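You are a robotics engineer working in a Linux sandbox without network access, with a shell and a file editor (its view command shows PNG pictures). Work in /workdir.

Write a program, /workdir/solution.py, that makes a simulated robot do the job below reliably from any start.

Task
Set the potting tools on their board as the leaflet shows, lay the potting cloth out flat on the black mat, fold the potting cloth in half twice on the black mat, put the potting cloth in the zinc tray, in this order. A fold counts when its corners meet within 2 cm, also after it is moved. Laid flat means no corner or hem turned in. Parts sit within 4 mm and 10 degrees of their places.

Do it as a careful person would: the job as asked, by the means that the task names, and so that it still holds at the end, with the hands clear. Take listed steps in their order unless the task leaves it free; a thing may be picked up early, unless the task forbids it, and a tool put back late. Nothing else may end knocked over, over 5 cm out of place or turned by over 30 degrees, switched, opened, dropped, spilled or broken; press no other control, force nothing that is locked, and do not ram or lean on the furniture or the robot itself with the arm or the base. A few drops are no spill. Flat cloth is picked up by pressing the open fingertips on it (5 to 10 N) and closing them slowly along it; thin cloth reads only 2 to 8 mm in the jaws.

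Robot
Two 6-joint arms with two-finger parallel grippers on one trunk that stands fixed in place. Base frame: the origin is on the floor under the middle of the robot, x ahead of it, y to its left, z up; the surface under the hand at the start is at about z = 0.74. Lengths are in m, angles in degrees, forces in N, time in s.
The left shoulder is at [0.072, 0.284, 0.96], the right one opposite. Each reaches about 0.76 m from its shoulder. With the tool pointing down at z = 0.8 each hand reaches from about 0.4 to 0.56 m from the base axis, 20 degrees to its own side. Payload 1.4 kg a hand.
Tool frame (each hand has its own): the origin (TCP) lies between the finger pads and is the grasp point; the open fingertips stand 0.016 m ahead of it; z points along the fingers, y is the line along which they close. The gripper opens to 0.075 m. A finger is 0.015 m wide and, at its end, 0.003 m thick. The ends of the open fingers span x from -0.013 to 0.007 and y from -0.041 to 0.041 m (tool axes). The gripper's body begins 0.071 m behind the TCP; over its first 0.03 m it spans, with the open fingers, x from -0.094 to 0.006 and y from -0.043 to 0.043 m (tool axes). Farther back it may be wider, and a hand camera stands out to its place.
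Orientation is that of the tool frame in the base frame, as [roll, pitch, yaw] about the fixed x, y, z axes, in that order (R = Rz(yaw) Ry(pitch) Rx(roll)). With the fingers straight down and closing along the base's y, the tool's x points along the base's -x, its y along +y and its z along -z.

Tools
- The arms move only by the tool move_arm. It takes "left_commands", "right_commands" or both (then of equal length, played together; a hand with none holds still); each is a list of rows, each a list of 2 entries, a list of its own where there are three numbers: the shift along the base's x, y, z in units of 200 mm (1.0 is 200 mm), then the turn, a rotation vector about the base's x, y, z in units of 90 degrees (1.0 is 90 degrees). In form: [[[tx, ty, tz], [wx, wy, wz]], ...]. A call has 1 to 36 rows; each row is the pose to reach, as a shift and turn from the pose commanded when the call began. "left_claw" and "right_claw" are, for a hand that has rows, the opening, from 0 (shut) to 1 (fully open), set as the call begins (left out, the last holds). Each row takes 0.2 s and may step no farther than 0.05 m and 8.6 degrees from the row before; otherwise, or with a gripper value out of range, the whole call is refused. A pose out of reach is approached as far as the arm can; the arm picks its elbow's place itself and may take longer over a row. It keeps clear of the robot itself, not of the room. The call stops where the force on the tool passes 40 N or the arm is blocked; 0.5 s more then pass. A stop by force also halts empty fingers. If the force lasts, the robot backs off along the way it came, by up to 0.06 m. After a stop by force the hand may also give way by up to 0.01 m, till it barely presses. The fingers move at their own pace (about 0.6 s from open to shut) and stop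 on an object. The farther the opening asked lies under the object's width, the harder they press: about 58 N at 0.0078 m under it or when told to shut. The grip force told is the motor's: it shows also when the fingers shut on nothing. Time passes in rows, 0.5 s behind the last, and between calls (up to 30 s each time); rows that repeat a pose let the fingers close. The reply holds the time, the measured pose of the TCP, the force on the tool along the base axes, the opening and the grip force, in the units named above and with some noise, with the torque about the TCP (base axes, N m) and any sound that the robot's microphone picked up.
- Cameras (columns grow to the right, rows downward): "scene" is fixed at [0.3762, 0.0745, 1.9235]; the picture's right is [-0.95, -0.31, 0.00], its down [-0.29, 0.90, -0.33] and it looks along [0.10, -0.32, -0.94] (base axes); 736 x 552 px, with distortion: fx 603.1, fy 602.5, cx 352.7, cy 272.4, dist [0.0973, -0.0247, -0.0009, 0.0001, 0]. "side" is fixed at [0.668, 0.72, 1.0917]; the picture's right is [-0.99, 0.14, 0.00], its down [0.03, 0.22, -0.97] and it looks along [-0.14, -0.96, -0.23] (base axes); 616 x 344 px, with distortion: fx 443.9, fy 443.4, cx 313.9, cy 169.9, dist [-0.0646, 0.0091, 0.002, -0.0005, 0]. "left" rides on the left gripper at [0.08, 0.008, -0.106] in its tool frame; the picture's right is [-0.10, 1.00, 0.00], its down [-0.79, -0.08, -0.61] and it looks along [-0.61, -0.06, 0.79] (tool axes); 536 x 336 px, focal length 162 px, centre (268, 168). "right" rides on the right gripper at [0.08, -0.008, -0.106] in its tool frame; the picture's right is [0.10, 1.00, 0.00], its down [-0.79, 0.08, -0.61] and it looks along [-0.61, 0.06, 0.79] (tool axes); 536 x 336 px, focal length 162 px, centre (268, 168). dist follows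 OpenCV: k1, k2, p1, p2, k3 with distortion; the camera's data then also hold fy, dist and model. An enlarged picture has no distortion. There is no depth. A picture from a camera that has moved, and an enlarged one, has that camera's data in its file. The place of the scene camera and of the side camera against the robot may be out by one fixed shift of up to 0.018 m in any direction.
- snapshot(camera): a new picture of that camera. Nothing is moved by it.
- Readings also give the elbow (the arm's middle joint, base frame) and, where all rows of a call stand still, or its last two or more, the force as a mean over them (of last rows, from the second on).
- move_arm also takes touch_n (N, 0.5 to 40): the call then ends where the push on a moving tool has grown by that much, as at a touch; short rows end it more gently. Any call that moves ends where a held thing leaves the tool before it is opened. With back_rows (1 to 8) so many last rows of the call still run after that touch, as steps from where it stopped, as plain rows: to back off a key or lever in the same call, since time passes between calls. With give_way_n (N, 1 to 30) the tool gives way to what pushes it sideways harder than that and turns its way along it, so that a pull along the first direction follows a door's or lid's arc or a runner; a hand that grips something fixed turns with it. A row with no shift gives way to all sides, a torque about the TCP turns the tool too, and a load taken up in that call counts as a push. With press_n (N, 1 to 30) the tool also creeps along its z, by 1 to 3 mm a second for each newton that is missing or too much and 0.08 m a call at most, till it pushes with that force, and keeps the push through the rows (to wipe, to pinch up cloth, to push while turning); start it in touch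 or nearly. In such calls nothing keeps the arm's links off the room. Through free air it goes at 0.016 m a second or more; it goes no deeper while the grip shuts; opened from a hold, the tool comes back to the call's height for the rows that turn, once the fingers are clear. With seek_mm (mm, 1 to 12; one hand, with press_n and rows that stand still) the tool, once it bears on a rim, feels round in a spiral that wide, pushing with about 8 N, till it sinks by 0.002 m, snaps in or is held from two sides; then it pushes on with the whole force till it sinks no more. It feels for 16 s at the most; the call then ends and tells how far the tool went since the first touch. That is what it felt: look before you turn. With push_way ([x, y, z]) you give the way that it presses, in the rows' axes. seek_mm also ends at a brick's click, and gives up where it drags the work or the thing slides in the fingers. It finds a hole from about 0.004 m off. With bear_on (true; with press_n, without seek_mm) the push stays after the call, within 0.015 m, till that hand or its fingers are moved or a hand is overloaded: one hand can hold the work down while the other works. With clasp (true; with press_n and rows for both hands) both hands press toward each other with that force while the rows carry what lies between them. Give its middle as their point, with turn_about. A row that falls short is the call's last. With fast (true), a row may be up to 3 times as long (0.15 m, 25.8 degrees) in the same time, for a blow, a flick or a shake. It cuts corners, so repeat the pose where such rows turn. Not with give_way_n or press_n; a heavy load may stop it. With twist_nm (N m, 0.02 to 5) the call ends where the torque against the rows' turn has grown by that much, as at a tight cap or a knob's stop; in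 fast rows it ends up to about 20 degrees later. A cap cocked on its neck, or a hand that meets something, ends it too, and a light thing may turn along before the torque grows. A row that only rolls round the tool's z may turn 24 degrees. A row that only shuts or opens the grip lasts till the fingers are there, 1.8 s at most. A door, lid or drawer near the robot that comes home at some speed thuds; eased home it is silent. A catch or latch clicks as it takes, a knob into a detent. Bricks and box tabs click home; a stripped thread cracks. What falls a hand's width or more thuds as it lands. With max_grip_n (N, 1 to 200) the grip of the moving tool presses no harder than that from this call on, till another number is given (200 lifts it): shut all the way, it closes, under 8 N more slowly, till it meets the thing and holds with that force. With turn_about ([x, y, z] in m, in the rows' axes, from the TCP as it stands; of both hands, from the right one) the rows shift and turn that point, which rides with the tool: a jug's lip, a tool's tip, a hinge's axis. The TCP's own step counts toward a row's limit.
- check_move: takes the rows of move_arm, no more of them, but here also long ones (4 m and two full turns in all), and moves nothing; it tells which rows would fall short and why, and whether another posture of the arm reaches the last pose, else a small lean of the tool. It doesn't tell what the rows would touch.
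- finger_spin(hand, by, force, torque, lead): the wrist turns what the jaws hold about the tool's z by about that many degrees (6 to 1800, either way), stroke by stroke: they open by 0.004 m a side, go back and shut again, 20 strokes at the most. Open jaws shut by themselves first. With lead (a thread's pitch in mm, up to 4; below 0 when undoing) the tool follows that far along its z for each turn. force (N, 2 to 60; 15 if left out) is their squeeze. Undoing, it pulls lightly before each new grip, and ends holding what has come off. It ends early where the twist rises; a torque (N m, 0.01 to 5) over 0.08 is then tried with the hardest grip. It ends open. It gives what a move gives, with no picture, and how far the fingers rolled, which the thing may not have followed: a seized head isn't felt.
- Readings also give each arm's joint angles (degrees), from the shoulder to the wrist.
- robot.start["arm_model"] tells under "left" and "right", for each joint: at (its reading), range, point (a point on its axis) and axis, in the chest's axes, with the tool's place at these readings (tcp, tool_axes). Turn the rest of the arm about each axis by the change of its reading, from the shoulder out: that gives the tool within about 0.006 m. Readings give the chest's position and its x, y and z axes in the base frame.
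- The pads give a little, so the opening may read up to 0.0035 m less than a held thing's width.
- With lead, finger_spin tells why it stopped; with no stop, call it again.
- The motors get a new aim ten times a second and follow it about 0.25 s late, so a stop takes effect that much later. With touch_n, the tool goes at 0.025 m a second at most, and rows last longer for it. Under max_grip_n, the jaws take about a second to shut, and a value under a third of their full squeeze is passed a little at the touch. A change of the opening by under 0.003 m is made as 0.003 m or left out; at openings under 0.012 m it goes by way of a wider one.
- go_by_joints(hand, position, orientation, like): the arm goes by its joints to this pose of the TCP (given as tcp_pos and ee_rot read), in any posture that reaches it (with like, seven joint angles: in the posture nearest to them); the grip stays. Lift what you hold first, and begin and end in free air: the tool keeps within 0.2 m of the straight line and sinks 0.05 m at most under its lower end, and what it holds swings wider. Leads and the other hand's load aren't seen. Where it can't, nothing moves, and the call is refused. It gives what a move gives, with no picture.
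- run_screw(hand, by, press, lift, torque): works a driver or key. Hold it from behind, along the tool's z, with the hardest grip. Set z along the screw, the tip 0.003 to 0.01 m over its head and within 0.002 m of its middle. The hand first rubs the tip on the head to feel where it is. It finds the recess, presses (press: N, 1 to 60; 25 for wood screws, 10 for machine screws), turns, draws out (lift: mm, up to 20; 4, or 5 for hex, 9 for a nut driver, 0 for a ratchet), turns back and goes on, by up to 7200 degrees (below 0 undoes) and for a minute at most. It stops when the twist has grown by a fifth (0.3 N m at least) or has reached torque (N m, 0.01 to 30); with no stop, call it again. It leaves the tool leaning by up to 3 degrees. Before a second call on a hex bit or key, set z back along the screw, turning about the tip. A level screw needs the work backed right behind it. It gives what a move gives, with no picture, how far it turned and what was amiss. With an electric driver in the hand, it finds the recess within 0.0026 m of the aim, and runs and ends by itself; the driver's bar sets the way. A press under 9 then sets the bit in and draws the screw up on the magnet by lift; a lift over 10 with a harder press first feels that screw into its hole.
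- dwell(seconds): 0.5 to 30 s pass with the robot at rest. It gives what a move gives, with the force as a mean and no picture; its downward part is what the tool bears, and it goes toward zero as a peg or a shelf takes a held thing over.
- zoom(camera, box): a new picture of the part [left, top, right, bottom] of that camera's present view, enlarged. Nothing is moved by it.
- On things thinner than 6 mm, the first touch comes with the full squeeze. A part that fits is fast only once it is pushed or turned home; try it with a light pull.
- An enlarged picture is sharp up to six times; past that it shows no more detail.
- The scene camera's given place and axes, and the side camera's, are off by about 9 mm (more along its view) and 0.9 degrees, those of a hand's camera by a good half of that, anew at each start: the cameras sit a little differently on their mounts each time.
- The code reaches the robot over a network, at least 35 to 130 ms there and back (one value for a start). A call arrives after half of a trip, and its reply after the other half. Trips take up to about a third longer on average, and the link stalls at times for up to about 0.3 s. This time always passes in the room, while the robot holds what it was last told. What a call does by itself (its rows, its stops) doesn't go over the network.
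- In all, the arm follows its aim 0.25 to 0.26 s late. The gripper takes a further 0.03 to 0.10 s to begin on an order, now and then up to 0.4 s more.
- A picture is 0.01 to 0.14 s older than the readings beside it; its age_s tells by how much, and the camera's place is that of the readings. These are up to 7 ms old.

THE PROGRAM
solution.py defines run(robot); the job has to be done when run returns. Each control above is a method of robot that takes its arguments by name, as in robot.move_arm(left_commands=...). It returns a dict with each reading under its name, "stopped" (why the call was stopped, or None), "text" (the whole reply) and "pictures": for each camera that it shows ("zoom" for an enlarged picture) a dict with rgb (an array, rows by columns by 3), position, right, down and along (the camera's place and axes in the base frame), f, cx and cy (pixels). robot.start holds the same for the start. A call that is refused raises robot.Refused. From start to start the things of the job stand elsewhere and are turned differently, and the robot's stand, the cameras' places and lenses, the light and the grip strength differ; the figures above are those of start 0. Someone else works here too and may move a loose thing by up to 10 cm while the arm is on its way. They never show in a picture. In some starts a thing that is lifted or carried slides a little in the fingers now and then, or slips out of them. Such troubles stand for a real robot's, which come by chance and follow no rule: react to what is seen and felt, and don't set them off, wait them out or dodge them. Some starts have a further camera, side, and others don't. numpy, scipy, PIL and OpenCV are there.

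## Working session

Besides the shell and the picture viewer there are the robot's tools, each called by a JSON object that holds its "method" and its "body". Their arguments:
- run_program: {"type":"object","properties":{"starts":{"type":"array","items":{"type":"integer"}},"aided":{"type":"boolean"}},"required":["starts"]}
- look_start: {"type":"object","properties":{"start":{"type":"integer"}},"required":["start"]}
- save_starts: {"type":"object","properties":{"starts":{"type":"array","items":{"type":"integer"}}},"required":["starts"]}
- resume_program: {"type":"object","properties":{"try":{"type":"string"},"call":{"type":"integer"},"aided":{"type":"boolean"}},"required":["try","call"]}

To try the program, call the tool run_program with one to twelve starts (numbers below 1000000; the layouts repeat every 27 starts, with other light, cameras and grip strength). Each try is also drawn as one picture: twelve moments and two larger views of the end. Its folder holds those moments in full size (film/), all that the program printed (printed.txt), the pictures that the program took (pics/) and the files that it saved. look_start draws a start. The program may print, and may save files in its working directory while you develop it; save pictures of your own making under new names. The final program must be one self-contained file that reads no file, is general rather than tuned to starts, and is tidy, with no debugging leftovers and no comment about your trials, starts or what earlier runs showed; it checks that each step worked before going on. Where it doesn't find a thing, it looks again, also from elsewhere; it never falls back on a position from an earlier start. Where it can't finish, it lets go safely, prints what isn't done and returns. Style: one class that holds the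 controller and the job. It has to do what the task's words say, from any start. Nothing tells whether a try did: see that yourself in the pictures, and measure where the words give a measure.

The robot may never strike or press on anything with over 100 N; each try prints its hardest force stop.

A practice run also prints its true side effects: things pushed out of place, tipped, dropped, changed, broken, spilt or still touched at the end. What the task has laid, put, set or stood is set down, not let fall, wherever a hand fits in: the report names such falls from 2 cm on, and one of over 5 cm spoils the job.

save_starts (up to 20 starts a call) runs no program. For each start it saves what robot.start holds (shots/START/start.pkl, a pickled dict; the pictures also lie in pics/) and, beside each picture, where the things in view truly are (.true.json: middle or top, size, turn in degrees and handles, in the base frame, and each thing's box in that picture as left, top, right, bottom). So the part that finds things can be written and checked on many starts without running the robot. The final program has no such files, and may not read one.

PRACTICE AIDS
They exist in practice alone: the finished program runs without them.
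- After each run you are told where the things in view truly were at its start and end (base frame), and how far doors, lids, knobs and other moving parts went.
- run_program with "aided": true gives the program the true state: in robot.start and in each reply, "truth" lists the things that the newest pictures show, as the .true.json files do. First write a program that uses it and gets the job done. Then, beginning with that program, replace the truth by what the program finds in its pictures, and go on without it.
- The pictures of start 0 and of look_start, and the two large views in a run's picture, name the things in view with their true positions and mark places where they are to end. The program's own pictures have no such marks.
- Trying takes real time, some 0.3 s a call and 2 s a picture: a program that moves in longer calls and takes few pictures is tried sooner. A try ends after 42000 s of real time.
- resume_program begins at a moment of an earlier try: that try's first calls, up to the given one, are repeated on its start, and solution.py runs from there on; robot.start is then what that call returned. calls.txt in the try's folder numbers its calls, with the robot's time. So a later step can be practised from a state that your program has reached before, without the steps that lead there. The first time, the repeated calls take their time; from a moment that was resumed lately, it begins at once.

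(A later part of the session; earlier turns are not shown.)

```bash
cd /workdir; python3 -c "
from tr import *
for i in range(40):
    T=truth(i);s=start(i)
    b=T.get('tool board');z=T.get('kit tray') ;m=T['black mat'];c=T['potting cloth']
    print(i,'B',b and (b['centre'][:2],b['yaw']),'T',z and (z['top'],z['yaw']),'M',m['top'][:2],m['yaw'],'cam',np.round(s['pictures']['scene']['position'],2),round(s['pictures']['scene']['f']),s['pictures']['scene']['rgb'].shape[:2],len(s['pictures']),len(T))
print([k for k in truth(6)])
"
```

```text
0 B ([0.71, -0.031], -32.0) T ([0.211, -0.738, 0.744], -42.0) M [0.379, -0.308] -135.0 cam [0.38 0.07 1.92] 603 (552, 736) 4 14
1 B ([0.442, 0.427], -147.0) T ([0.518, -0.319, 0.744], -103.0) M [0.436, 0.1] -90.0 cam [ 0.05 -0.03  2.28] 743 (552, 736) 4 14
2 B ([0.337, 0.545], -30.0) T ([0.518, -0.252, 0.745], 67.0) M [0.386, 0.15] -90.0 cam [0.11 0.29 1.93] 550 (552, 736) 4 14
3 B ([0.325, 0.517], 158.0) T ([0.523, -0.2, 0.745], 105.0) M [0.386, 0.15] -90.0 cam [0.07 0.3  1.89] 497 (552, 736) 4 14
4 B ([0.463, 0.447], 4.0) T ([0.523, -0.235, 0.745], -166.0) M [0.536, 0.1] -90.0 cam [ 0.16 -0.13  1.86] 545 (552, 736) 4 14
5 B ([0.352, 0.422], -26.0) T ([0.501, -0.342, 0.745], 136.0) M [0.386, 0.05] -90.0 cam [-0.    0.22  2.25] 739 (552, 736) 4 14
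6 B ([0.202, 0.525], -40.0) T ([0.547, 0.042, 0.745], -133.0) M [0.379, 0.308] -45.0 cam [ 0.1  -0.08  2.29] 700 (552, 736) 4 13
7 B ([0.513, 0.44], 73.0) T ([0.474, -0.309, 0.744], -16.0) M [0.486, 0.15] -90.0 cam [ 0.18 -0.14  1.95] 458 (552, 736) 4 14
8 B ([0.191, 0.478], -102.0) T ([0.58, -0.048, 0.745], -54.0) M [0.379, 0.238] -45.0 cam [ 0.25 -0.32  2.26] 717 (552, 736) 4 13
9 B ([0.521, 0.43], 169.0) T ([0.482, -0.306, 0.744], -17.0) M [0.486, 0.15] -90.0 cam [0.7  0.12 2.  ] 492 (552, 736) 4 14Traceback (most recent call last):
  File "<string>", line 5, in <module>
    b=T.get('tool board');z=T.get('kit tray') ;m=T['black mat'];c=T['potting cloth']
                                                 ~^^^^^^^^^^^^^
KeyError: 'black mat'
```

```bash
cd /workdir; python3 -c "
from tr import *
for i in range(9,40):
    T=truth(i);s=start(i)
    b=T.get('tool board');z=T.get('kit tray') ;m=T.get('black mat');c=T.get('potting cloth')
    print(i,'B',b and (b['centre'][:2],b['yaw']),'T',z and (z['top'],z['yaw']),'M',m and (m['top'][:2],m['yaw']),'cam',np.round(s['pictures']['scene']['position'],2),round(s['pictures']['scene']['f']),len(s['pictures']),len(T))
print([k for k in truth(6)])
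print([k for k in truth(10)])
"
```

```text
9 B ([0.521, 0.43], 169.0) T ([0.482, -0.306, 0.744], -17.0) M ([0.486, 0.15], -90.0) cam [0.7  0.12 2.  ] 492 4 14
10 B ([0.452, 0.5], 11.0) T ([0.473, -0.13, 0.745], -175.0) M None cam [ 0.43 -0.01  1.99] 468 4 13
11 B ([0.431, 0.502], -140.0) T ([0.53, -0.301, 0.745], 50.0) M ([0.436, 0.1], -90.0) cam [0.02 0.   2.29] 743 4 14
12 B ([0.394, 0.416], 128.0) T ([0.457, -0.287, 0.745], 147.0) M ([0.436, 0.1], -90.0) cam [0.19 0.13 1.93] 505 4 14
13 B ([0.419, 0.427], -46.0) T ([0.436, -0.349, 0.745], -110.0) M ([0.436, 0.0], -90.0) cam [ 0.15 -0.05  1.96] 620 4 14
14 B ([0.468, 0.238], -7.0) T ([0.509, -0.488, 0.744], 158.0) M ([0.486, -0.05], -90.0) cam [ 0.37 -0.1   1.96] 540 4 14
15 B ([0.48, 0.474], -18.0) T ([0.51, -0.271, 0.745], -43.0) M ([0.486, 0.15], -90.0) cam [ 0.07 -0.12  1.91] 681 4 14
16 B ([0.379, 0.268], 43.0) T ([0.389, -0.489, 0.744], 64.0) M ([0.386, -0.05], -90.0) cam [ 0.45 -0.21  1.98] 452 4 14
17 B ([0.461, 0.298], -112.0) T ([0.548, -0.494, 0.744], 13.0) M ([0.486, -0.05], -90.0) cam [ 0.15 -0.12  1.93] 627 4 14
18 B ([0.394, 0.494], 87.0) T ([0.373, -0.324, 0.744], -1.0) M ([0.386, 0.15], -90.0) cam [ 0.47 -0.32  1.9 ] 459 4 14
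19 B ([0.506, 0.334], -40.0) T ([0.564, -0.324, 0.745], -31.0) M ([0.486, 0.05], -90.0) cam [ 0.15 -0.21  1.89] 617 4 13
20 B ([0.423, 0.352], 14.0) T ([0.553, -0.374, 0.745], 93.0) M ([0.386, -0.05], -90.0) cam [ 0.   -0.37  2.18] 743 4 14
21 B ([0.483, 0.59], -177.0) T ([0.468, -0.203, 0.744], 0.0) M ([0.436, 0.2], -90.0) cam [0.13 0.03 1.95] 586 4 14
22 B ([0.507, 0.335], -18.0) T ([0.525, -0.286, 0.745], -9.0) M ([0.486, 0.05], -90.0) cam [0.19 0.11 1.88] 509 4 14
23 B ([0.506, 0.44], 14.0) T ([0.523, -0.361, 0.744], -95.0) M ([0.436, 0.1], -90.0) cam [ 0.13 -0.04  1.96] 614 4 14
24 B ([0.358, 0.545], -22.0) T ([0.453, -0.297, 0.744], 96.0) M ([0.386, 0.15], -90.0) cam [0.41 0.18 1.99] 334 4 14
25 B ([0.403, 0.68], -60.0) T ([0.552, -0.166, 0.745], 34.0) M ([0.386, 0.25], -90.0) cam [0.54 0.23 2.01] 562 4 14
26 B ([0.524, 0.33], 157.0) T ([0.469, -0.432, 0.744], -102.0) M ([0.486, 0.0], -90.0) cam [ 0.19 -0.11  1.96] 626 4 14
27 B ([0.71, -0.031], -32.0) T ([0.211, -0.738, 0.744], -42.0) M ([0.379, -0.308], -135.0) cam [0.35 0.02 1.94] 620 4 14
28 B ([0.442, 0.427], -147.0) T ([0.518, -0.319, 0.744], -103.0) M ([0.436, 0.1], -90.0) cam [ 0.11 -0.01  1.93] 612 4 14
29 B ([0.337, 0.545], -30.0) T ([0.518, -0.252, 0.745], 67.0) M ([0.386, 0.15], -90.0) cam [0.13 0.34 1.93] 523 4 14
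30 B ([0.325, 0.517], 158.0) T ([0.523, -0.2, 0.745], 105.0) M ([0.386, 0.15], -90.0) cam [0.14 0.2  1.92] 490 4 14
31 B ([0.463, 0.447], 4.0) T ([0.523, -0.235, 0.745], -166.0) M ([0.536, 0.1], -90.0) cam [0.18 0.2  1.88] 479 4 14
32 B ([0.352, 0.422], -26.0) T ([0.501, -0.342, 0.745], 136.0) M ([0.386, 0.05], -90.0) cam [ 0.3  -0.21  1.94] 426 4 14
33 B ([0.202, 0.525], -40.0) T ([0.547, 0.042, 0.745], -133.0) M ([0.379, 0.308], -45.0) cam [ 0.33 -0.13  1.91] 469 4 13
34 B ([0.513, 0.44], 73.0) T ([0.474, -0.309, 0.744], -16.0) M ([0.486, 0.15], -90.0) cam [-0.05 -0.21  2.23] 743 4 14
35 B ([0.191, 0.478], -102.0) T ([0.58, -0.048, 0.745], -54.0) M ([0.379, 0.238], -45.0) cam [ 0.25 -0.13  1.96] 593 4 13
36 B ([0.521, 0.43], 169.0) T ([0.482, -0.306, 0.744], -17.0) M None cam [0.2  0.37 1.98] 542 4 13
37 B ([0.452, 0.5], 11.0) T ([0.473, -0.13, 0.745], -175.0) M None cam [0.05 0.05 1.94] 583 4 13
38 B ([0.431, 0.502], -140.0) T ([0.53, -0.301, 0.745], 50.0) M ([0.436, 0.1], -90.0) cam [0.14 0.29 1.94] 528 4 14
39 B ([0.394, 0.416], 128.0) T ([0.457, -0.287, 0.745], 147.0) M ([0.436, 0.1], -90.0) cam [0.19 0.08 1.94] 527 4 14
['tool board', 'red mini spade', 'yellow mini rake', 'blue mini brush', 'purple mini dibber', 'white mini fork', 'squeeze bottle', 'air blower', 'sealed powder tub', 'twine spool', 'potting cloth', 'black mat', 'kit tray']
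['tool board', 'red mini spade', 'yellow mini rake', 'blue mini brush', 'purple mini dibber', 'white mini fork', 'squeeze bottle', 'air blower', 'sealed powder tub', 'twine spool', 'potting cloth', 'kit tray', 'zinc tray']
```

```bash
cd /workdir; cat > solution.py <<'E'
def run(robot):
    for box in ([40,90,330,310],[60,170,160,250],[100,150,220,230],[170,110,290,200],[80,240,200,330],[150,210,270,300],[220,170,340,260],[100,285,330,495],[455,55,655,235],[395,240,525,365]):
        r=robot.zoom(camera='scene',box=box)
        p=r['pictures']['zoom']; print(box,p['rgb'].shape,{k:v for k,v in p.items() if k!='rgb'}, r['clock'])
    print(r.keys()); print(r['text'])
    print([a for a in dir(robot) if not a.startswith('_')])
E
```

```text
(no output)
```

{"method": "run_program", "body": {"starts": [0]}}

```text
start 0: the program crashed; ended at 0 s after 1 calls; force stops 0; side effects: none; picture: runs/003_start0/film.png
truly, at the start (base frame, m): tool board middle [0.71, -0.031, 0.75], turned -32.0 degrees; red mini spade middle [0.221, -0.808, 0.753], turned 48.0 degrees; yellow mini rake middle [0.1, -0.701, 0.754], turned 48.0 degrees; blue mini brush middle [0.26, -0.845, 0.753], turned 48.0 degrees; purple mini dibber middle [0.139, -0.737, 0.753], turned 48.0 degrees; white mini fork middle [0.181, -0.772, 0.753], turned 48.0 degrees; squeeze bottle middle [0.295, -0.699, 0.807], turned -42.0 degrees; air blower middle [0.35, -0.749, 0.8], turned -42.0 degrees; sealed powder tub middle [0.24, -0.65, 0.767], turned -42.0 degrees; twine spool middle [0.185, -0.601, 0.769], turned -42.0 degrees; potting cloth middle [0.306, -0.308, 0.765], its own corners [[0.324, -0.184, 0.75], [0.304, -0.301, 0.743], [0.292, -0.449, 0.743], [0.31, -0.214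, 0.779]], 21% lying open; black mat top [0.379, -0.308, 0.742], turned -135.0 degrees; kit tray top [0.211, -0.738, 0.744], turned -42.0 degrees; zinc tray middle [0.211, -0.738, 0.748], turned -42.0 degrees
truly, at the end (base frame, m): tool board middle [0.71, -0.031, 0.75], turned -32.0 degrees; red mini spade middle [0.221, -0.808, 0.753], turned 48.0 degrees; yellow mini rake middle [0.1, -0.701, 0.754], turned 48.0 degrees; blue mini brush middle [0.26, -0.845, 0.753], turned 48.0 degrees; purple mini dibber middle [0.139, -0.737, 0.753], turned 48.0 degrees; white mini fork middle [0.181, -0.772, 0.753], turned 48.0 degrees; squeeze bottle middle [0.295, -0.699, 0.807], turned -42.0 degrees; air blower middle [0.35, -0.749, 0.8], turned -42.0 degrees; sealed powder tub middle [0.24, -0.65, 0.767], turned -42.0 degrees; twine spool middle [0.185, -0.601, 0.769], turned -42.0 degrees; potting cloth middle [0.306, -0.308, 0.765], its own corners [[0.324, -0.184, 0.75], [0.304, -0.301, 0.743], [0.292, -0.449, 0.743], [0.31, -0.214, 0.779]], 21% lying open; black mat top [0.379, -0.308, 0.742], turned -135.0 degrees; kit tray top [0.211, -0.738, 0.744], turned -42.0 degrees; zinc tray middle [0.211, -0.738, 0.748], turned -42.0 degrees
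Traceback (most recent call last):
  File "solution.py", line 4, in run
    p=r['pictures']['zoom']; print(box,p['rgb'].shape,{k:v for k,v in p.items() if k!='rgb'}, r['clock'])
                                                                                              ~^^^^^^^^^
KeyError: 'clock'
```

```bash
cd /workdir; sed -i "s/, r\['clock'\])/)/" solution.py; cat solution.py | head -5
```

```text
def run(robot):
    for box in ([40,90,330,310],[60,170,160,250],[100,150,220,230],[170,110,290,200],[80,240,200,330],[150,210,270,300],[220,170,340,260],[100,285,330,495],[455,55,655,235],[395,240,525,365]):
        r=robot.zoom(camera='scene',box=box)
        p=r['pictures']['zoom']; print(box,p['rgb'].shape,{k:v for k,v in p.items() if k!='rgb'})
    print(r.keys()); print(r['text'])
```

{"method": "run_program", "body": {"starts": [0]}}

```text
start 0: the program ran to its end; ended at 1 s after 10 calls; force stops 0; side effects: none; picture: runs/004_start0/film.png
truly, at the start (base frame, m): tool board middle [0.71, -0.031, 0.75], turned -32.0 degrees; red mini spade middle [0.221, -0.808, 0.753], turned 48.0 degrees; yellow mini rake middle [0.1, -0.701, 0.754], turned 48.0 degrees; blue mini brush middle [0.26, -0.845, 0.753], turned 48.0 degrees; purple mini dibber middle [0.139, -0.737, 0.753], turned 48.0 degrees; white mini fork middle [0.181, -0.772, 0.753], turned 48.0 degrees; squeeze bottle middle [0.295, -0.699, 0.807], turned -42.0 degrees; air blower middle [0.35, -0.749, 0.8], turned -42.0 degrees; sealed powder tub middle [0.24, -0.65, 0.767], turned -42.0 degrees; twine spool middle [0.185, -0.601, 0.769], turned -42.0 degrees; potting cloth middle [0.306, -0.308, 0.765], its own corners [[0.324, -0.184, 0.75], [0.304, -0.301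, 0.743], [0.292, -0.449, 0.743], [0.31, -0.214, 0.779]], 21% lying open; black mat top [0.379, -0.308, 0.742], turned -135.0 degrees; kit tray top [0.211, -0.738, 0.744], turned -42.0 degrees; zinc tray middle [0.211, -0.738, 0.748], turned -42.0 degrees
truly, at the end (base frame, m): tool board middle [0.71, -0.031, 0.75], turned -32.0 degrees; red mini spade middle [0.221, -0.808, 0.753], turned 48.0 degrees; yellow mini rake middle [0.1, -0.701, 0.754], turned 48.0 degrees; blue mini brush middle [0.26, -0.845, 0.753], turned 48.0 degrees; purple mini dibber middle [0.139, -0.737, 0.753], turned 48.0 degrees; white mini fork middle [0.181, -0.772, 0.753], turned 48.0 degrees; squeeze bottle middle [0.295, -0.699, 0.807], turned -42.0 degrees; air blower middle [0.35, -0.749, 0.8], turned -42.0 degrees; sealed powder tub middle [0.24, -0.65, 0.767], turned -42.0 degrees; twine spool middle [0.185, -0.601, 0.769], turned -42.0 degrees; potting cloth middle [0.306, -0.308, 0.765], its own corners [[0.324, -0.184, 0.75], [0.304, -0.301, 0.743], [0.292, -0.449, 0.743], [0.31, -0.214, 0.779]], 21% lying open; black mat top [0.379, -0.308, 0.742], turned -135.0 degrees; kit tray top [0.211, -0.738, 0.744], turned -42.0 degrees; zinc tray middle [0.211, -0.738, 0.748], turned -42.0 degrees
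ay([-0.95  , -0.3123,  0.    ]), 'down': array([-0.2942,  0.8952, -0.3349]), 'along': array([ 0.1046, -0.3181, -0.9423]), 'f': 4181.8, 'cx': 2022.2, 'cy': 701.8, 'age_s': 0.044}
[100, 150, 220, 230] (550, 736, 3) {'position': array([0.3762, 0.0745, 1.9235]), 'right': array([-0.95  , -0.3123,  0.    ]), 'down': array([-0.2942,  0.8952, -0.3349]), 'along': array([ 0.1046, -0.3181, -0.9423]), 'f': 3791.1, 'cx': 1562.9, 'cy': 787.6, 'age_s': 0.05}
[170, 110, 290, 200] (550, 736, 3) {'position': array([0.3762, 0.0745, 1.9235]), 'right': array([-0.95  , -0.3123,  0.    ]), 'down': array([-0.2942,  0.8952, -0.3349]), 'along': array([ 0.1046, -0.3181, -0.9423]), 'f': 3709.2, 'cx': 1115.3, 'cy': 991.2, 'age_s': 0.047}
[80, 240, 200, 330] (550, 736, 3) {'position': array([0.3762, 0.0745, 1.9235]), 'right': array([-0.95  , -0.3123,  0.    ]), 'down': array([-0.2942,  0.8952, -0.3349]), 'along': array([ 0.1046, -0.3181, -0.9423]), 'f': 3709.2, 'cx': 1658.1, 'cy': 198.0, 'age_s': 0.053}
[150, 210, 270, 300] (550, 736, 3) {'position': array([0.3762, 0.0745, 1.9235]), 'right': array([-0.95  , -0.3123,  0.    ]), 'down': array([-0.2942,  0.8952, -0.3349]), 'along': array([ 0.1046, -0.3181, -0.9423]), 'f': 3695.8, 'cx': 1235.2, 'cy': 381.2, 'age_s': 0.049}
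[220, 170, 340, 260] (550, 736, 3) {'position': array([0.3762, 0.0745, 1.9235]), 'right': array([-0.95  , -0.3123,  0.    ]), 'down': array([-0.2942,  0.8952, -0.3349]), 'along': array([ 0.1046, -0.3181, -0.9423]), 'f': 3692.5, 'cx': 810.8, 'cy': 625.6, 'age_s': 0.046}
[100, 285, 330, 495] (550, 736, 3) {'position': array([0.3762, 0.0745, 1.9235]), 'right': array([-0.95  , -0.3123,  0.    ]), 'down': array([-0.2942,  0.8952, -0.3349]), 'along': array([ 0.1046, -0.3181, -0.9423]), 'f': 1598.1, 'cx': 727.2, 'cy': -33.3, 'age_s': 0.042}
[455, 55, 655, 235] (550, 736, 3) {'position': array([0.3762, 0.0745, 1.9235]), 'right': array([-0.95  , -0.3123,  0.    ]), 'down': array([-0.2942,  0.8952, -0.3349]), 'along': array([ 0.1046, -0.3181, -0.9423]), 'f': 1867.3, 'cx': -245.6, 'cy': 663.3, 'age_s': 0.038}
[395, 240, 525, 365] (550, 736, 3) {'position': array([0.3762, 0.0745, 1.9235]), 'right': array([-0.95  , -0.3123,  0.    ]), 'down': array([-0.2942,  0.8952, -0.3349]), 'along': array([ 0.1046, -0.3181, -0.9423]), 'f': 2658.7, 'cx': -101.9, 'cy': 142.6, 'age_s': 0.035}
dict_keys(['stopped', 'text', '4.41 times; it has an f, cx and cy of its own', 'pictures'])
4.41 times; it has an f, cx and cy of its own
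['Refused', 'start']
```

```bash
cd /workdir; ls runs/004_start0 runs/004_start0/*/; cat runs/004_start0/calls.txt; python3 -c "
from tools_m import *
import glob
f=sorted(glob.glob('runs/004_start0/pics/*zoom*.png'))
montage(f[1:7],'tmp/a.png',3,0.9)
montage([f[0]]+f[7:],'tmp/b.png',2,1)
"
```

```text
runs/004_start0:
calls.txt
film
film.png
pics
printed.txt
solution.py

runs/004_start0/film/:
00_0s.png
01_0s.png
02_0s.png
03_0s.png
04_0s.png
05_0s.png
06_1s.png
07_1s.png
08_1s.png
09_1s.png
10_1s.png
11_1s.png

runs/004_start0/pics/:
000_left.json
000_left.png
000_right.json
000_right.png
000_scene.json
000_scene.png
000_side.json
000_side.png
001_zoom.json
001_zoom.png
002_zoom.json
002_zoom.png
003_zoom.json
003_zoom.png
004_zoom.json
004_zoom.png
005_zoom.json
005_zoom.png
006_zoom.json
006_zoom.png
007_zoom.json
007_zoom.png
008_zoom.json
008_zoom.png
009_zoom.json
009_zoom.png
010_zoom.json
010_zoom.png
1 0.1 s zoom
2 0.2 s zoom
3 0.4 s zoom
4 0.5 s zoom
5 0.6 s zoom
6 0.8 s zoom
7 0.9 s zoom
8 1.0 s zoom
9 1.2 s zoom
10 1.3 s zoom
```

View /workdir/tmp/a.png

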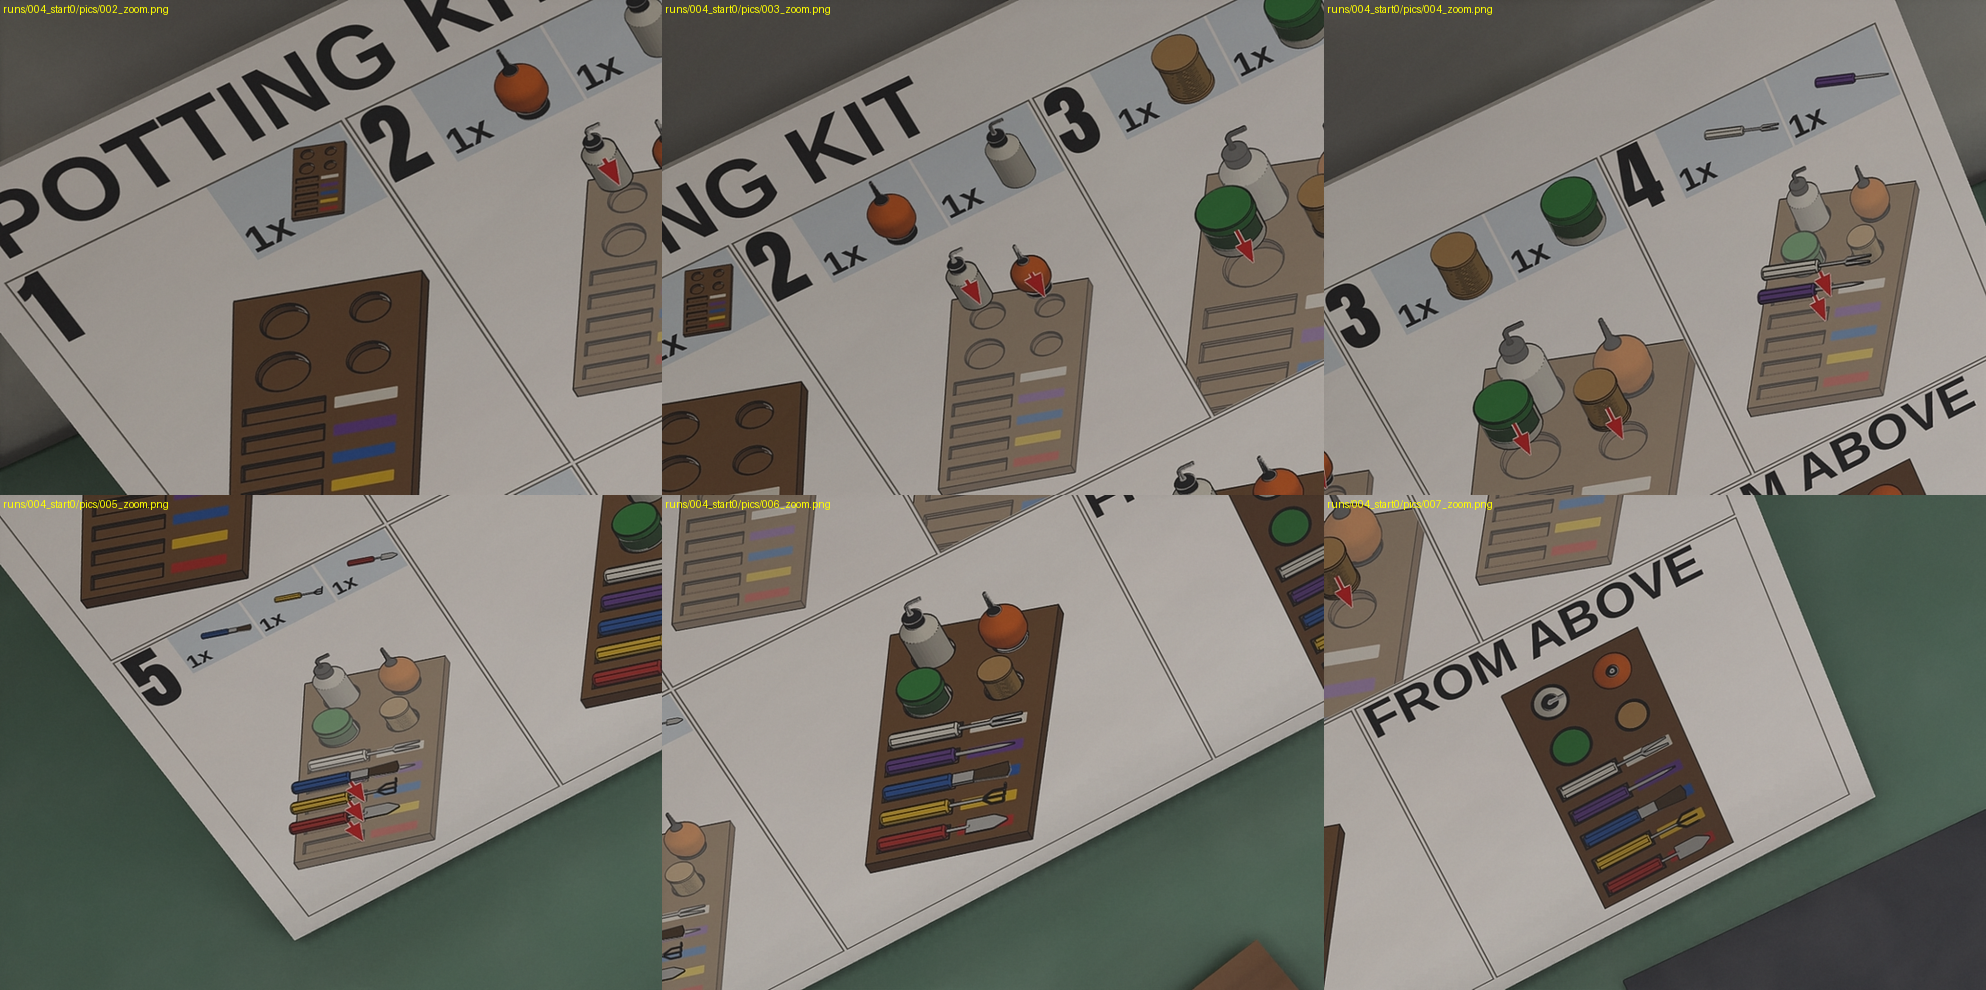

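View /workdir/tmp/b.png

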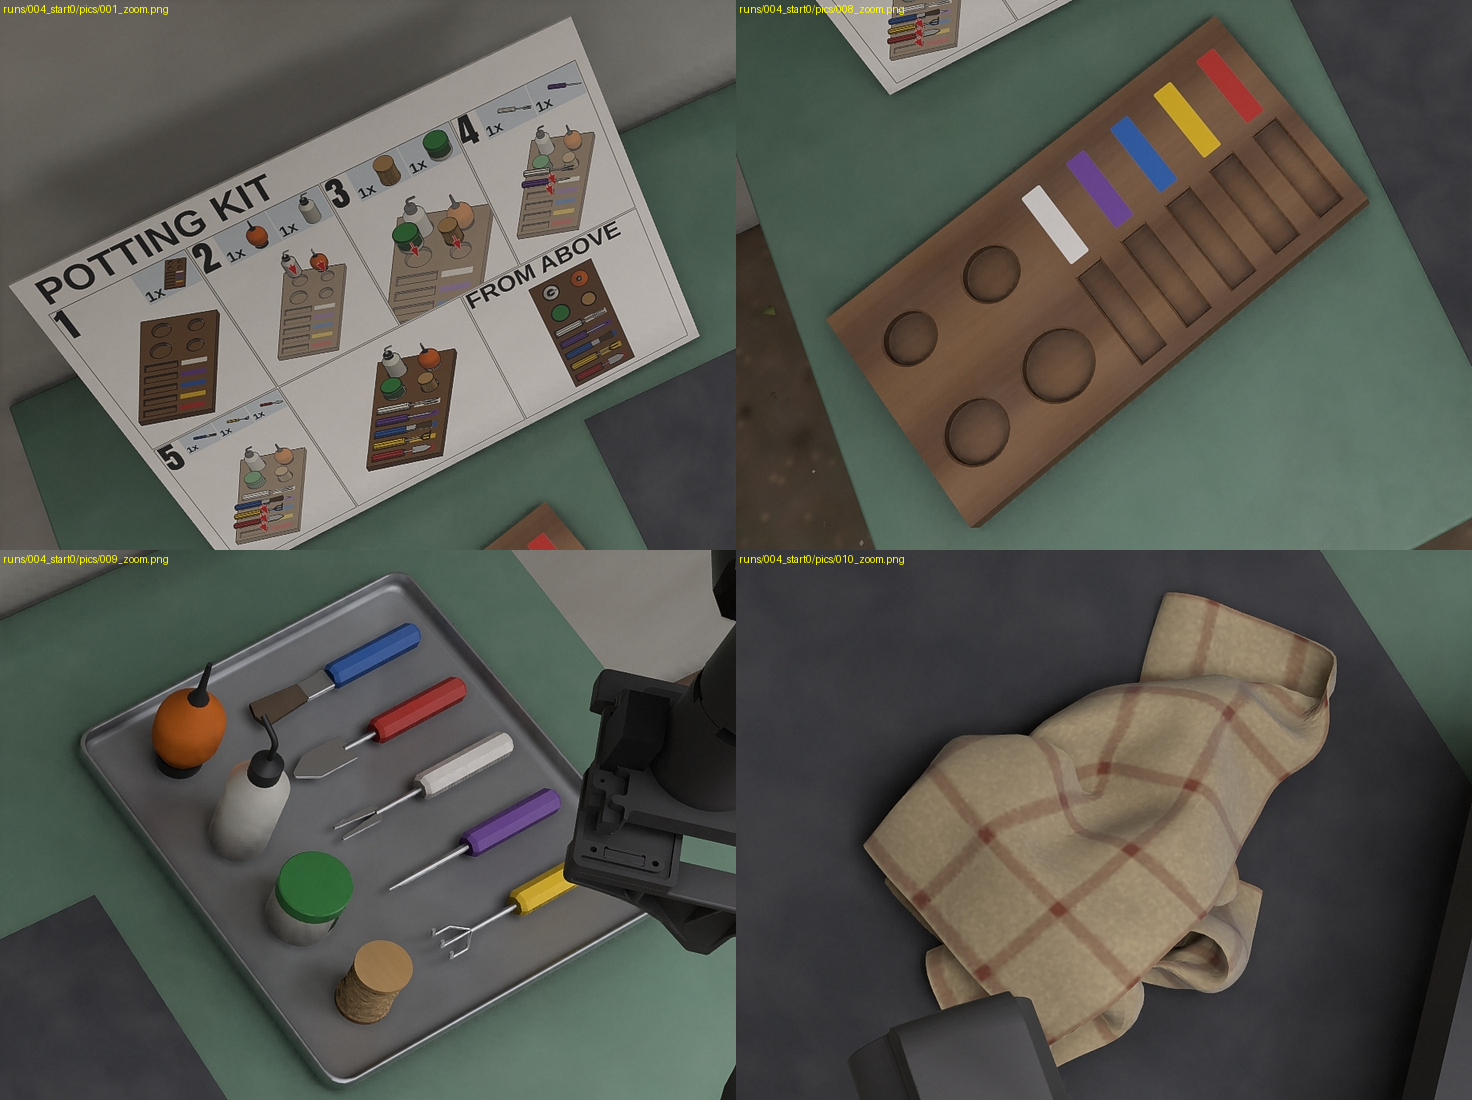

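```bash
cd /workdir; cat > solution.py <<'E'
import time, numpy as np
def run(robot):
    def T(name,f):
        t=time.time(); r=f(); print(name,'real',round(time.time()-t,2),'clock',r.get('clock'),'pics',list(r.get('pictures',{}).keys()), 'stopped',r['stopped']); return r
    rows=[[[0.05*(i+1),0,0],[0,0,0]] for i in range(10)]
    r=T('move',lambda: robot.move_arm(left_commands=rows))
    print(r['text']); print(list(r.keys()))
    rows=[[[0,0.05*(i+1),0],[0,0,0]] for i in range(30)]
    r=T('move30',lambda: robot.move_arm(left_commands=rows))
    print(r['left_tcp_pos'],r['left_ee_rot'])
    r=T('dwell',lambda: robot.dwell(seconds=10))
    print(r['left_tcp_pos'],r['left_ee_rot'])
    r=T('snap',lambda: robot.snapshot(camera='left'))
    print(r['text'])
    r=T('snap',lambda: robot.snapshot(camera='scene'))
    r=T('zoom',lambda: robot.zoom(camera='left',box=[150,100,390,260]))
    r=T('check',lambda: robot.check_move(left_commands=[[[2,0,0],[0,0,0]],[[1,0,-1],[0,0,0]]]))
    print(r['text'])
    r=T('joints',lambda: robot.go_by_joints(hand='left',position=[0.45,0.2,0.9],orientation=[180,0,180]))
    print(r['text'])
    r=T('snap',lambda: robot.snapshot(camera='side'))
E
```

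```text
(no output)
```

{"method": "run_program", "body": {"starts": [1]}}

```text
start 1: the program ran to its end; ended at 22 s after 9 calls; force stops 0; side effects: none; picture: runs/005_start1/film.png
truly, at the start (base frame, m): tool board middle [0.442, 0.427, 0.751], turned -147.0 degrees; red mini spade middle [0.462, -0.362, 0.753], turned -13.0 degrees; yellow mini rake middle [0.497, -0.204, 0.754], turned -13.0 degrees; blue mini brush middle [0.448, -0.414, 0.753], turned -13.0 degrees; purple mini dibber middle [0.484, -0.256, 0.753], turned -13.0 degrees; white mini fork middle [0.474, -0.309, 0.753], turned -13.0 degrees; squeeze bottle middle [0.593, -0.374, 0.807], turned -103.0 degrees; air blower middle [0.576, -0.446, 0.8], turned -103.0 degrees; sealed powder tub middle [0.609, -0.302, 0.767], turned -103.0 degrees; twine spool middle [0.625, -0.23, 0.769], turned -103.0 degrees; potting cloth middle [0.44, 0.089, 0.764], its own corners [[0.339, 0.162, 0.743], [0.428, 0.092, 0.743], [0.546, 0.012, 0.743], [0.366, 0.131, 0.77]], 20% lying open; black mat top [0.436, 0.1, 0.742], turned -90.0 degrees; kit tray top [0.518, -0.319, 0.744], turned -103.0 degrees; zinc tray middle [0.518, -0.319, 0.748], turned -103.0 degrees
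truly, at the end (base frame, m): tool board middle [0.442, 0.427, 0.751], turned -147.0 degrees; red mini spade middle [0.462, -0.362, 0.753], turned -13.0 degrees; yellow mini rake middle [0.497, -0.204, 0.754], turned -13.0 degrees; blue mini brush middle [0.448, -0.414, 0.753], turned -13.0 degrees; purple mini dibber middle [0.484, -0.256, 0.753], turned -13.0 degrees; white mini fork middle [0.474, -0.309, 0.753], turned -13.0 degrees; squeeze bottle middle [0.593, -0.374, 0.807], turned -103.0 degrees; air blower middle [0.576, -0.446, 0.8], turned -103.0 degrees; sealed powder tub middle [0.609, -0.302, 0.767], turned -103.0 degrees; twine spool middle [0.625, -0.23, 0.769], turned -103.0 degrees; potting cloth middle [0.44, 0.089, 0.764], its own corners [[0.339, 0.162, 0.743], [0.428, 0.092, 0.743], [0.546, 0.012, 0.743], [0.366, 0.131, 0.77]], 20% lying open; black mat top [0.436, 0.1, 0.742], turned -90.0 degrees; kit tray top [0.518, -0.319, 0.744], turned -103.0 degrees; zinc tray middle [0.518, -0.319, 0.748], turned -103.0 degrees; leaflet middle [0.763, 0.433, 0.873], turned -85.0 degrees
left_ft_torque: [-0.01, -0.04, 0.04]
left_finger_gap: 0.075
left_grip_force: 0.0
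left_joint angles: [21.9, 30.5, 0.0, 61.3, 87.1, 90.4, 21.5]
left_elbow: [0.2028, 0.243, 1.1869]
right_tcp_pos: [0.2594, -0.4695, 0.9686]
right_ee_rot: [-180.0, -1.1, 179.4]
right_ft_force: [0.1, -0.4, -0.4]
right_ft_torque: [0.03, 0.02, 0.02]
right_finger_gap: 0.075
right_grip_force: 0.0
right_joint angles: [-34.6, 6.3, 0.0, 100.7, 73.9, 90.6, -33.9]
right_elbow: [0.1001, -0.3282, 1.222]
left joints allow a turn about the tool's z of: [0.0, 0.0]
chest position: [0.0001, -0.0001, 0.9601]
chest axes: [[1.0, 0.0, 0.0], [0.0, 1.0, 0.0], [0.0, 0.0, 1.0]]
['stopped', 'text', 'clock', 'left_tcp_pos', 'left_ee_rot', 'left_ft_force', 'left_ft_torque', 'left_finger_gap', 'left_grip_force', 'left_joint angles', 'left_elbow', 'right_tcp_pos', 'right_ee_rot', 'right_ft_force', 'right_ft_torque', 'right_finger_gap', 'right_grip_force', 'right_joint angles', 'right_elbow', "left joints allow a turn about the tool's z of", 'chest position', 'chest axes', 'pictures']
move30 real 2.94 clock 9.3 pics [] stopped None
[0.3948, 0.4499, 0.9989] [178.8, 0.5, 179.7]
dwell real 4.3 clock 19.9 pics [] stopped None
[0.3948, 0.4503, 0.9989] [178.8, 0.5, 179.4]
snap real 0.52 clock None pics ['left'] stopped None
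taken
snap real 0.55 clock None pics ['scene'] stopped None
zoom real 0.28 clock None pics ['zoom'] stopped None
check real 0.13 clock None pics [] stopped None
left hand would fall short: row 1, 2 (row 1: joint 4 at its end (1 is at the shoulder); short by 0.401 m and 0.0 degrees; no clear posture reaches the last pose from here; it does with the tool turned by [21.0, -21.0, 0.0] degrees about the base axes)
joints real 0.58 clock 21.7 pics [] stopped None
clock: 21.7
left_tcp_pos: [0.4474, 0.194, 0.9047]
left_ee_rot: [-179.7, 0.0, 176.2]
left_ft_force: [0.6, -0.9, 0.8]
left_ft_torque: [0.02, 0.03, -0.06]
left_finger_gap: 0.075
left_grip_force: 0.0
left_joint angles: [14.1, 40.9, 0.0, 66.2, 72.9, 89.7, 10.2]
left_elbow: [0.2469, 0.253, 1.16]
right_tcp_pos: [0.2593, -0.4697, 0.9686]
right_ee_rot: [-180.0, -1.1, 179.3]
right_ft_force: [-0.9, 0.2, 0.0]
right_ft_torque: [-0.01, 0.02, -0.01]
right_finger_gap: 0.075
right_grip_force: 0.1
right_joint angles: [-34.6, 6.3, 0.0, 100.7, 73.9, 90.6, -33.9]
right_elbow: [0.1001, -0.3282, 1.222]
chest position: [0.0001, -0.0001, 0.9601]
chest axes: [[1.0, -0.0001, 0.0], [0.0001, 1.0, 0.0], [0.0, 0.0, 1.0]]
snap real 0.49 clock None pics ['side'] stopped None
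```

```bash
cd /workdir; cat runs/005*/printed.txt; ls runs/005*/pics
```

```text
move real 1.15 clock 2.6 pics [] stopped None
clock: 2.6
left_tcp_pos: [0.3927, 0.1501, 0.9984]
left_ee_rot: [-179.9, 1.2, 179.6]
left_ft_force: [-3.0, 1.5, -1.0]
left_ft_torque: [-0.01, -0.04, 0.04]
left_finger_gap: 0.075
left_grip_force: 0.0
left_joint angles: [21.9, 30.5, 0.0, 61.3, 87.1, 90.4, 21.5]
left_elbow: [0.2028, 0.243, 1.1869]
right_tcp_pos: [0.2594, -0.4695, 0.9686]
right_ee_rot: [-180.0, -1.1, 179.4]
right_ft_force: [0.1, -0.4, -0.4]
right_ft_torque: [0.03, 0.02, 0.02]
right_finger_gap: 0.075
right_grip_force: 0.0
right_joint angles: [-34.6, 6.3, 0.0, 100.7, 73.9, 90.6, -33.9]
right_elbow: [0.1001, -0.3282, 1.222]
left joints allow a turn about the tool's z of: [0.0, 0.0]
chest position: [0.0001, -0.0001, 0.9601]
chest axes: [[1.0, 0.0, 0.0], [0.0, 1.0, 0.0], [0.0, 0.0, 1.0]]
['stopped', 'text', 'clock', 'left_tcp_pos', 'left_ee_rot', 'left_ft_force', 'left_ft_torque', 'left_finger_gap', 'left_grip_force', 'left_joint angles', 'left_elbow', 'right_tcp_pos', 'right_ee_rot', 'right_ft_force', 'right_ft_torque', 'right_finger_gap', 'right_grip_force', 'right_joint angles', 'right_elbow', "left joints allow a turn about the tool's z of", 'chest position', 'chest axes', 'pictures']
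move30 real 2.94 clock 9.3 pics [] stopped None
[0.3948, 0.4499, 0.9989] [178.8, 0.5, 179.7]
dwell real 4.3 clock 19.9 pics [] stopped None
[0.3948, 0.4503, 0.9989] [178.8, 0.5, 179.4]
snap real 0.52 clock None pics ['left'] stopped None
taken
snap real 0.55 clock None pics ['scene'] stopped None
zoom real 0.28 clock None pics ['zoom'] stopped None
check real 0.13 clock None pics [] stopped None
left hand would fall short: row 1, 2 (row 1: joint 4 at its end (1 is at the shoulder); short by 0.401 m and 0.0 degrees; no clear posture reaches the last pose from here; it does with the tool turned by [21.0, -21.0, 0.0] degrees about the base axes)
joints real 0.58 clock 21.7 pics [] stopped None
clock: 21.7
left_tcp_pos: [0.4474, 0.194, 0.9047]
left_ee_rot: [-179.7, 0.0, 176.2]
left_ft_force: [0.6, -0.9, 0.8]
left_ft_torque: [0.02, 0.03, -0.06]
left_finger_gap: 0.075
left_grip_force: 0.0
left_joint angles: [14.1, 40.9, 0.0, 66.2, 72.9, 89.7, 10.2]
left_elbow: [0.2469, 0.253, 1.16]
right_tcp_pos: [0.2593, -0.4697, 0.9686]
right_ee_rot: [-180.0, -1.1, 179.3]
right_ft_force: [-0.9, 0.2, 0.0]
right_ft_torque: [-0.01, 0.02, -0.01]
right_finger_gap: 0.075
right_grip_force: 0.1
right_joint angles: [-34.6, 6.3, 0.0, 100.7, 73.9, 90.6, -33.9]
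right_elbow: [0.1001, -0.3282, 1.222]
chest position: [0.0001, -0.0001, 0.9601]
chest axes: [[1.0, -0.0001, 0.0], [0.0001, 1.0, 0.0], [0.0, 0.0, 1.0]]
snap real 0.49 clock None pics ['side'] stopped None
000_left.json
000_left.png
000_right.json
000_right.png
000_scene.json
000_scene.png
000_side.json
000_side.png
006_left.json
006_left.png
007_scene.json
007_scene.png
008_zoom.json
008_zoom.png
011_side.json
011_side.png
```

```bash
cd /workdir
cat > kin0.py <<'E'
import numpy as np
from scipy.spatial.transform import Rotation as Rot
from tr import *
for i in (0,1,2):
    s=start(i)
    for h in ('left','right'):
        m=s['arm_model'][h]
        P=np.array(m['point']);A=np.array(m['axis']);at=np.radians(m['at'])
        idx=[0,1,3,4,5,6]
        # bring to zero
        Rm=np.eye(3);t=np.zeros(3)
        P0=[];A0=[]
        for j in idx:
            P0.append(Rm@P[j]+t);A0.append(Rm@A[j])
            Rj=Rot.from_rotvec(A[j]/np.linalg.norm(A[j])*(-at[j])).as_matrix()
            t=Rm@(P[j]-Rj@P[j])+t;Rm=Rm@Rj
        print(i,h,np.round(P0,4).tolist(),np.round(A0,3).tolist(),np.round(Rm@m['tcp']+t,4),np.round(Rm@np.array(m['tool_axes']).T,3).tolist())
E
python3 kin0.py
python3 -c "
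from tools_m import *
montage(['runs/005_start1/pics/011_side.png','runs/005_start1/pics/006_left.png','runs/005_start1/pics/007_scene.png','runs/005_start1/pics/008_zoom.png'],'tmp/a.png',2,1)"
```

```text
0 left [[0.06, 0.3, -0.0409], [0.08, 0.3, 0.0], [0.08, 0.3, 0.264], [0.0201, 0.3, 0.509], [-0.0195, 0.3, 0.5829], [0.02, 0.2646, 0.5829]] [[0.0, 0.0, -1.0], [-0.0, 1.0, 0.0], [-0.0, 1.0, -0.0], [-0.0, 1.0, 0.0], [-1.0, -0.0, 0.0], [-0.0, 1.0, 0.0]] [0.064  0.1337 0.583 ] [[1.0, 0.0, 0.0], [0.0, -0.0, -1.0], [-0.0, 1.0, -0.0]]
0 right [[0.06, -0.3, -0.0409], [0.08, -0.2999, 0.0], [0.08, -0.3, 0.264], [0.02, -0.3, 0.5091], [-0.0195, -0.3, 0.5831], [0.02, -0.2647, 0.5832]] [[0.0, 0.0, 1.0], [-0.0, 1.0, 0.0], [-0.0, 1.0, 0.0], [-0.0, 1.0, 0.0], [1.0, 0.0, 0.0], [-0.0, 1.0, -0.0]] [ 0.064  -0.1337  0.5831] [[1.0, 0.0, -0.0], [0.0, -0.0, 1.0], [0.0, -1.0, -0.0]]
1 left [[0.06, 0.3, -0.0409], [0.08, 0.3, 0.0], [0.08, 0.3, 0.264], [0.0201, 0.2999, 0.5089], [-0.0194, 0.3, 0.583], [0.02, 0.2648, 0.583]] [[0.0, 0.0, -1.0], [-0.0, 1.0, 0.0], [-0.0, 1.0, -0.0], [-0.0, 1.0, -0.0], [-1.0, -0.0, 0.0], [-0.0, 1.0, 0.0]] [0.064  0.1338 0.583 ] [[1.0, 0.0, 0.0], [0.0, -0.0, -1.0], [-0.0, 1.0, -0.0]]
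1 right [[0.06, -0.3, -0.0409], [0.08, -0.2999, 0.0], [0.08, -0.3, 0.264], [0.02, -0.3, 0.509], [-0.0195, -0.3001, 0.583], [0.02, -0.2647, 0.583]] [[0.0, 0.0, 1.0], [-0.0, 1.0, 0.0], [-0.0, 1.0, 0.0], [-0.0, 1.0, -0.0], [1.0, 0.0, -0.0], [-0.0, 1.0, 0.0]] [ 0.064  -0.1337  0.583 ] [[1.0, -0.0, -0.0], [0.0, 0.0, 1.0], [-0.0, -1.0, 0.0]]
2 left [[0.06, 0.3, -0.0409], [0.08, 0.3, 0.0], [0.08, 0.3, 0.264], [0.02, 0.3, 0.509], [-0.0195, 0.2999, 0.5831], [0.02, 0.2647, 0.5831]] [[0.0, 0.0, -1.0], [-0.0, 1.0, 0.0], [-0.0, 1.0, 0.0], [-0.0, 1.0, -0.0], [-1.0, -0.0, 0.0], [-0.0, 1.0, -0.0]] [0.064  0.1337 0.5831] [[1.0, 0.0, 0.0], [0.0, 0.0, -1.0], [-0.0, 1.0, 0.0]]
2 right [[0.06, -0.3, -0.0409], [0.0801, -0.3, -0.0], [0.08, -0.3, 0.264], [0.02, -0.2999, 0.509], [-0.0196, -0.3, 0.583], [0.02, -0.2647, 0.5829]] [[0.0, 0.0, 1.0], [0.0, 1.0, 0.0], [0.0, 1.0, -0.0], [0.0, 1.0, -0.0], [1.0, -0.0, 0.0], [0.0, 1.0, -0.0]] [ 0.064  -0.1338  0.5829] [[1.0, 0.0, 0.0], [-0.0, -0.0, 1.0], [-0.0, -1.0, -0.0]]
```

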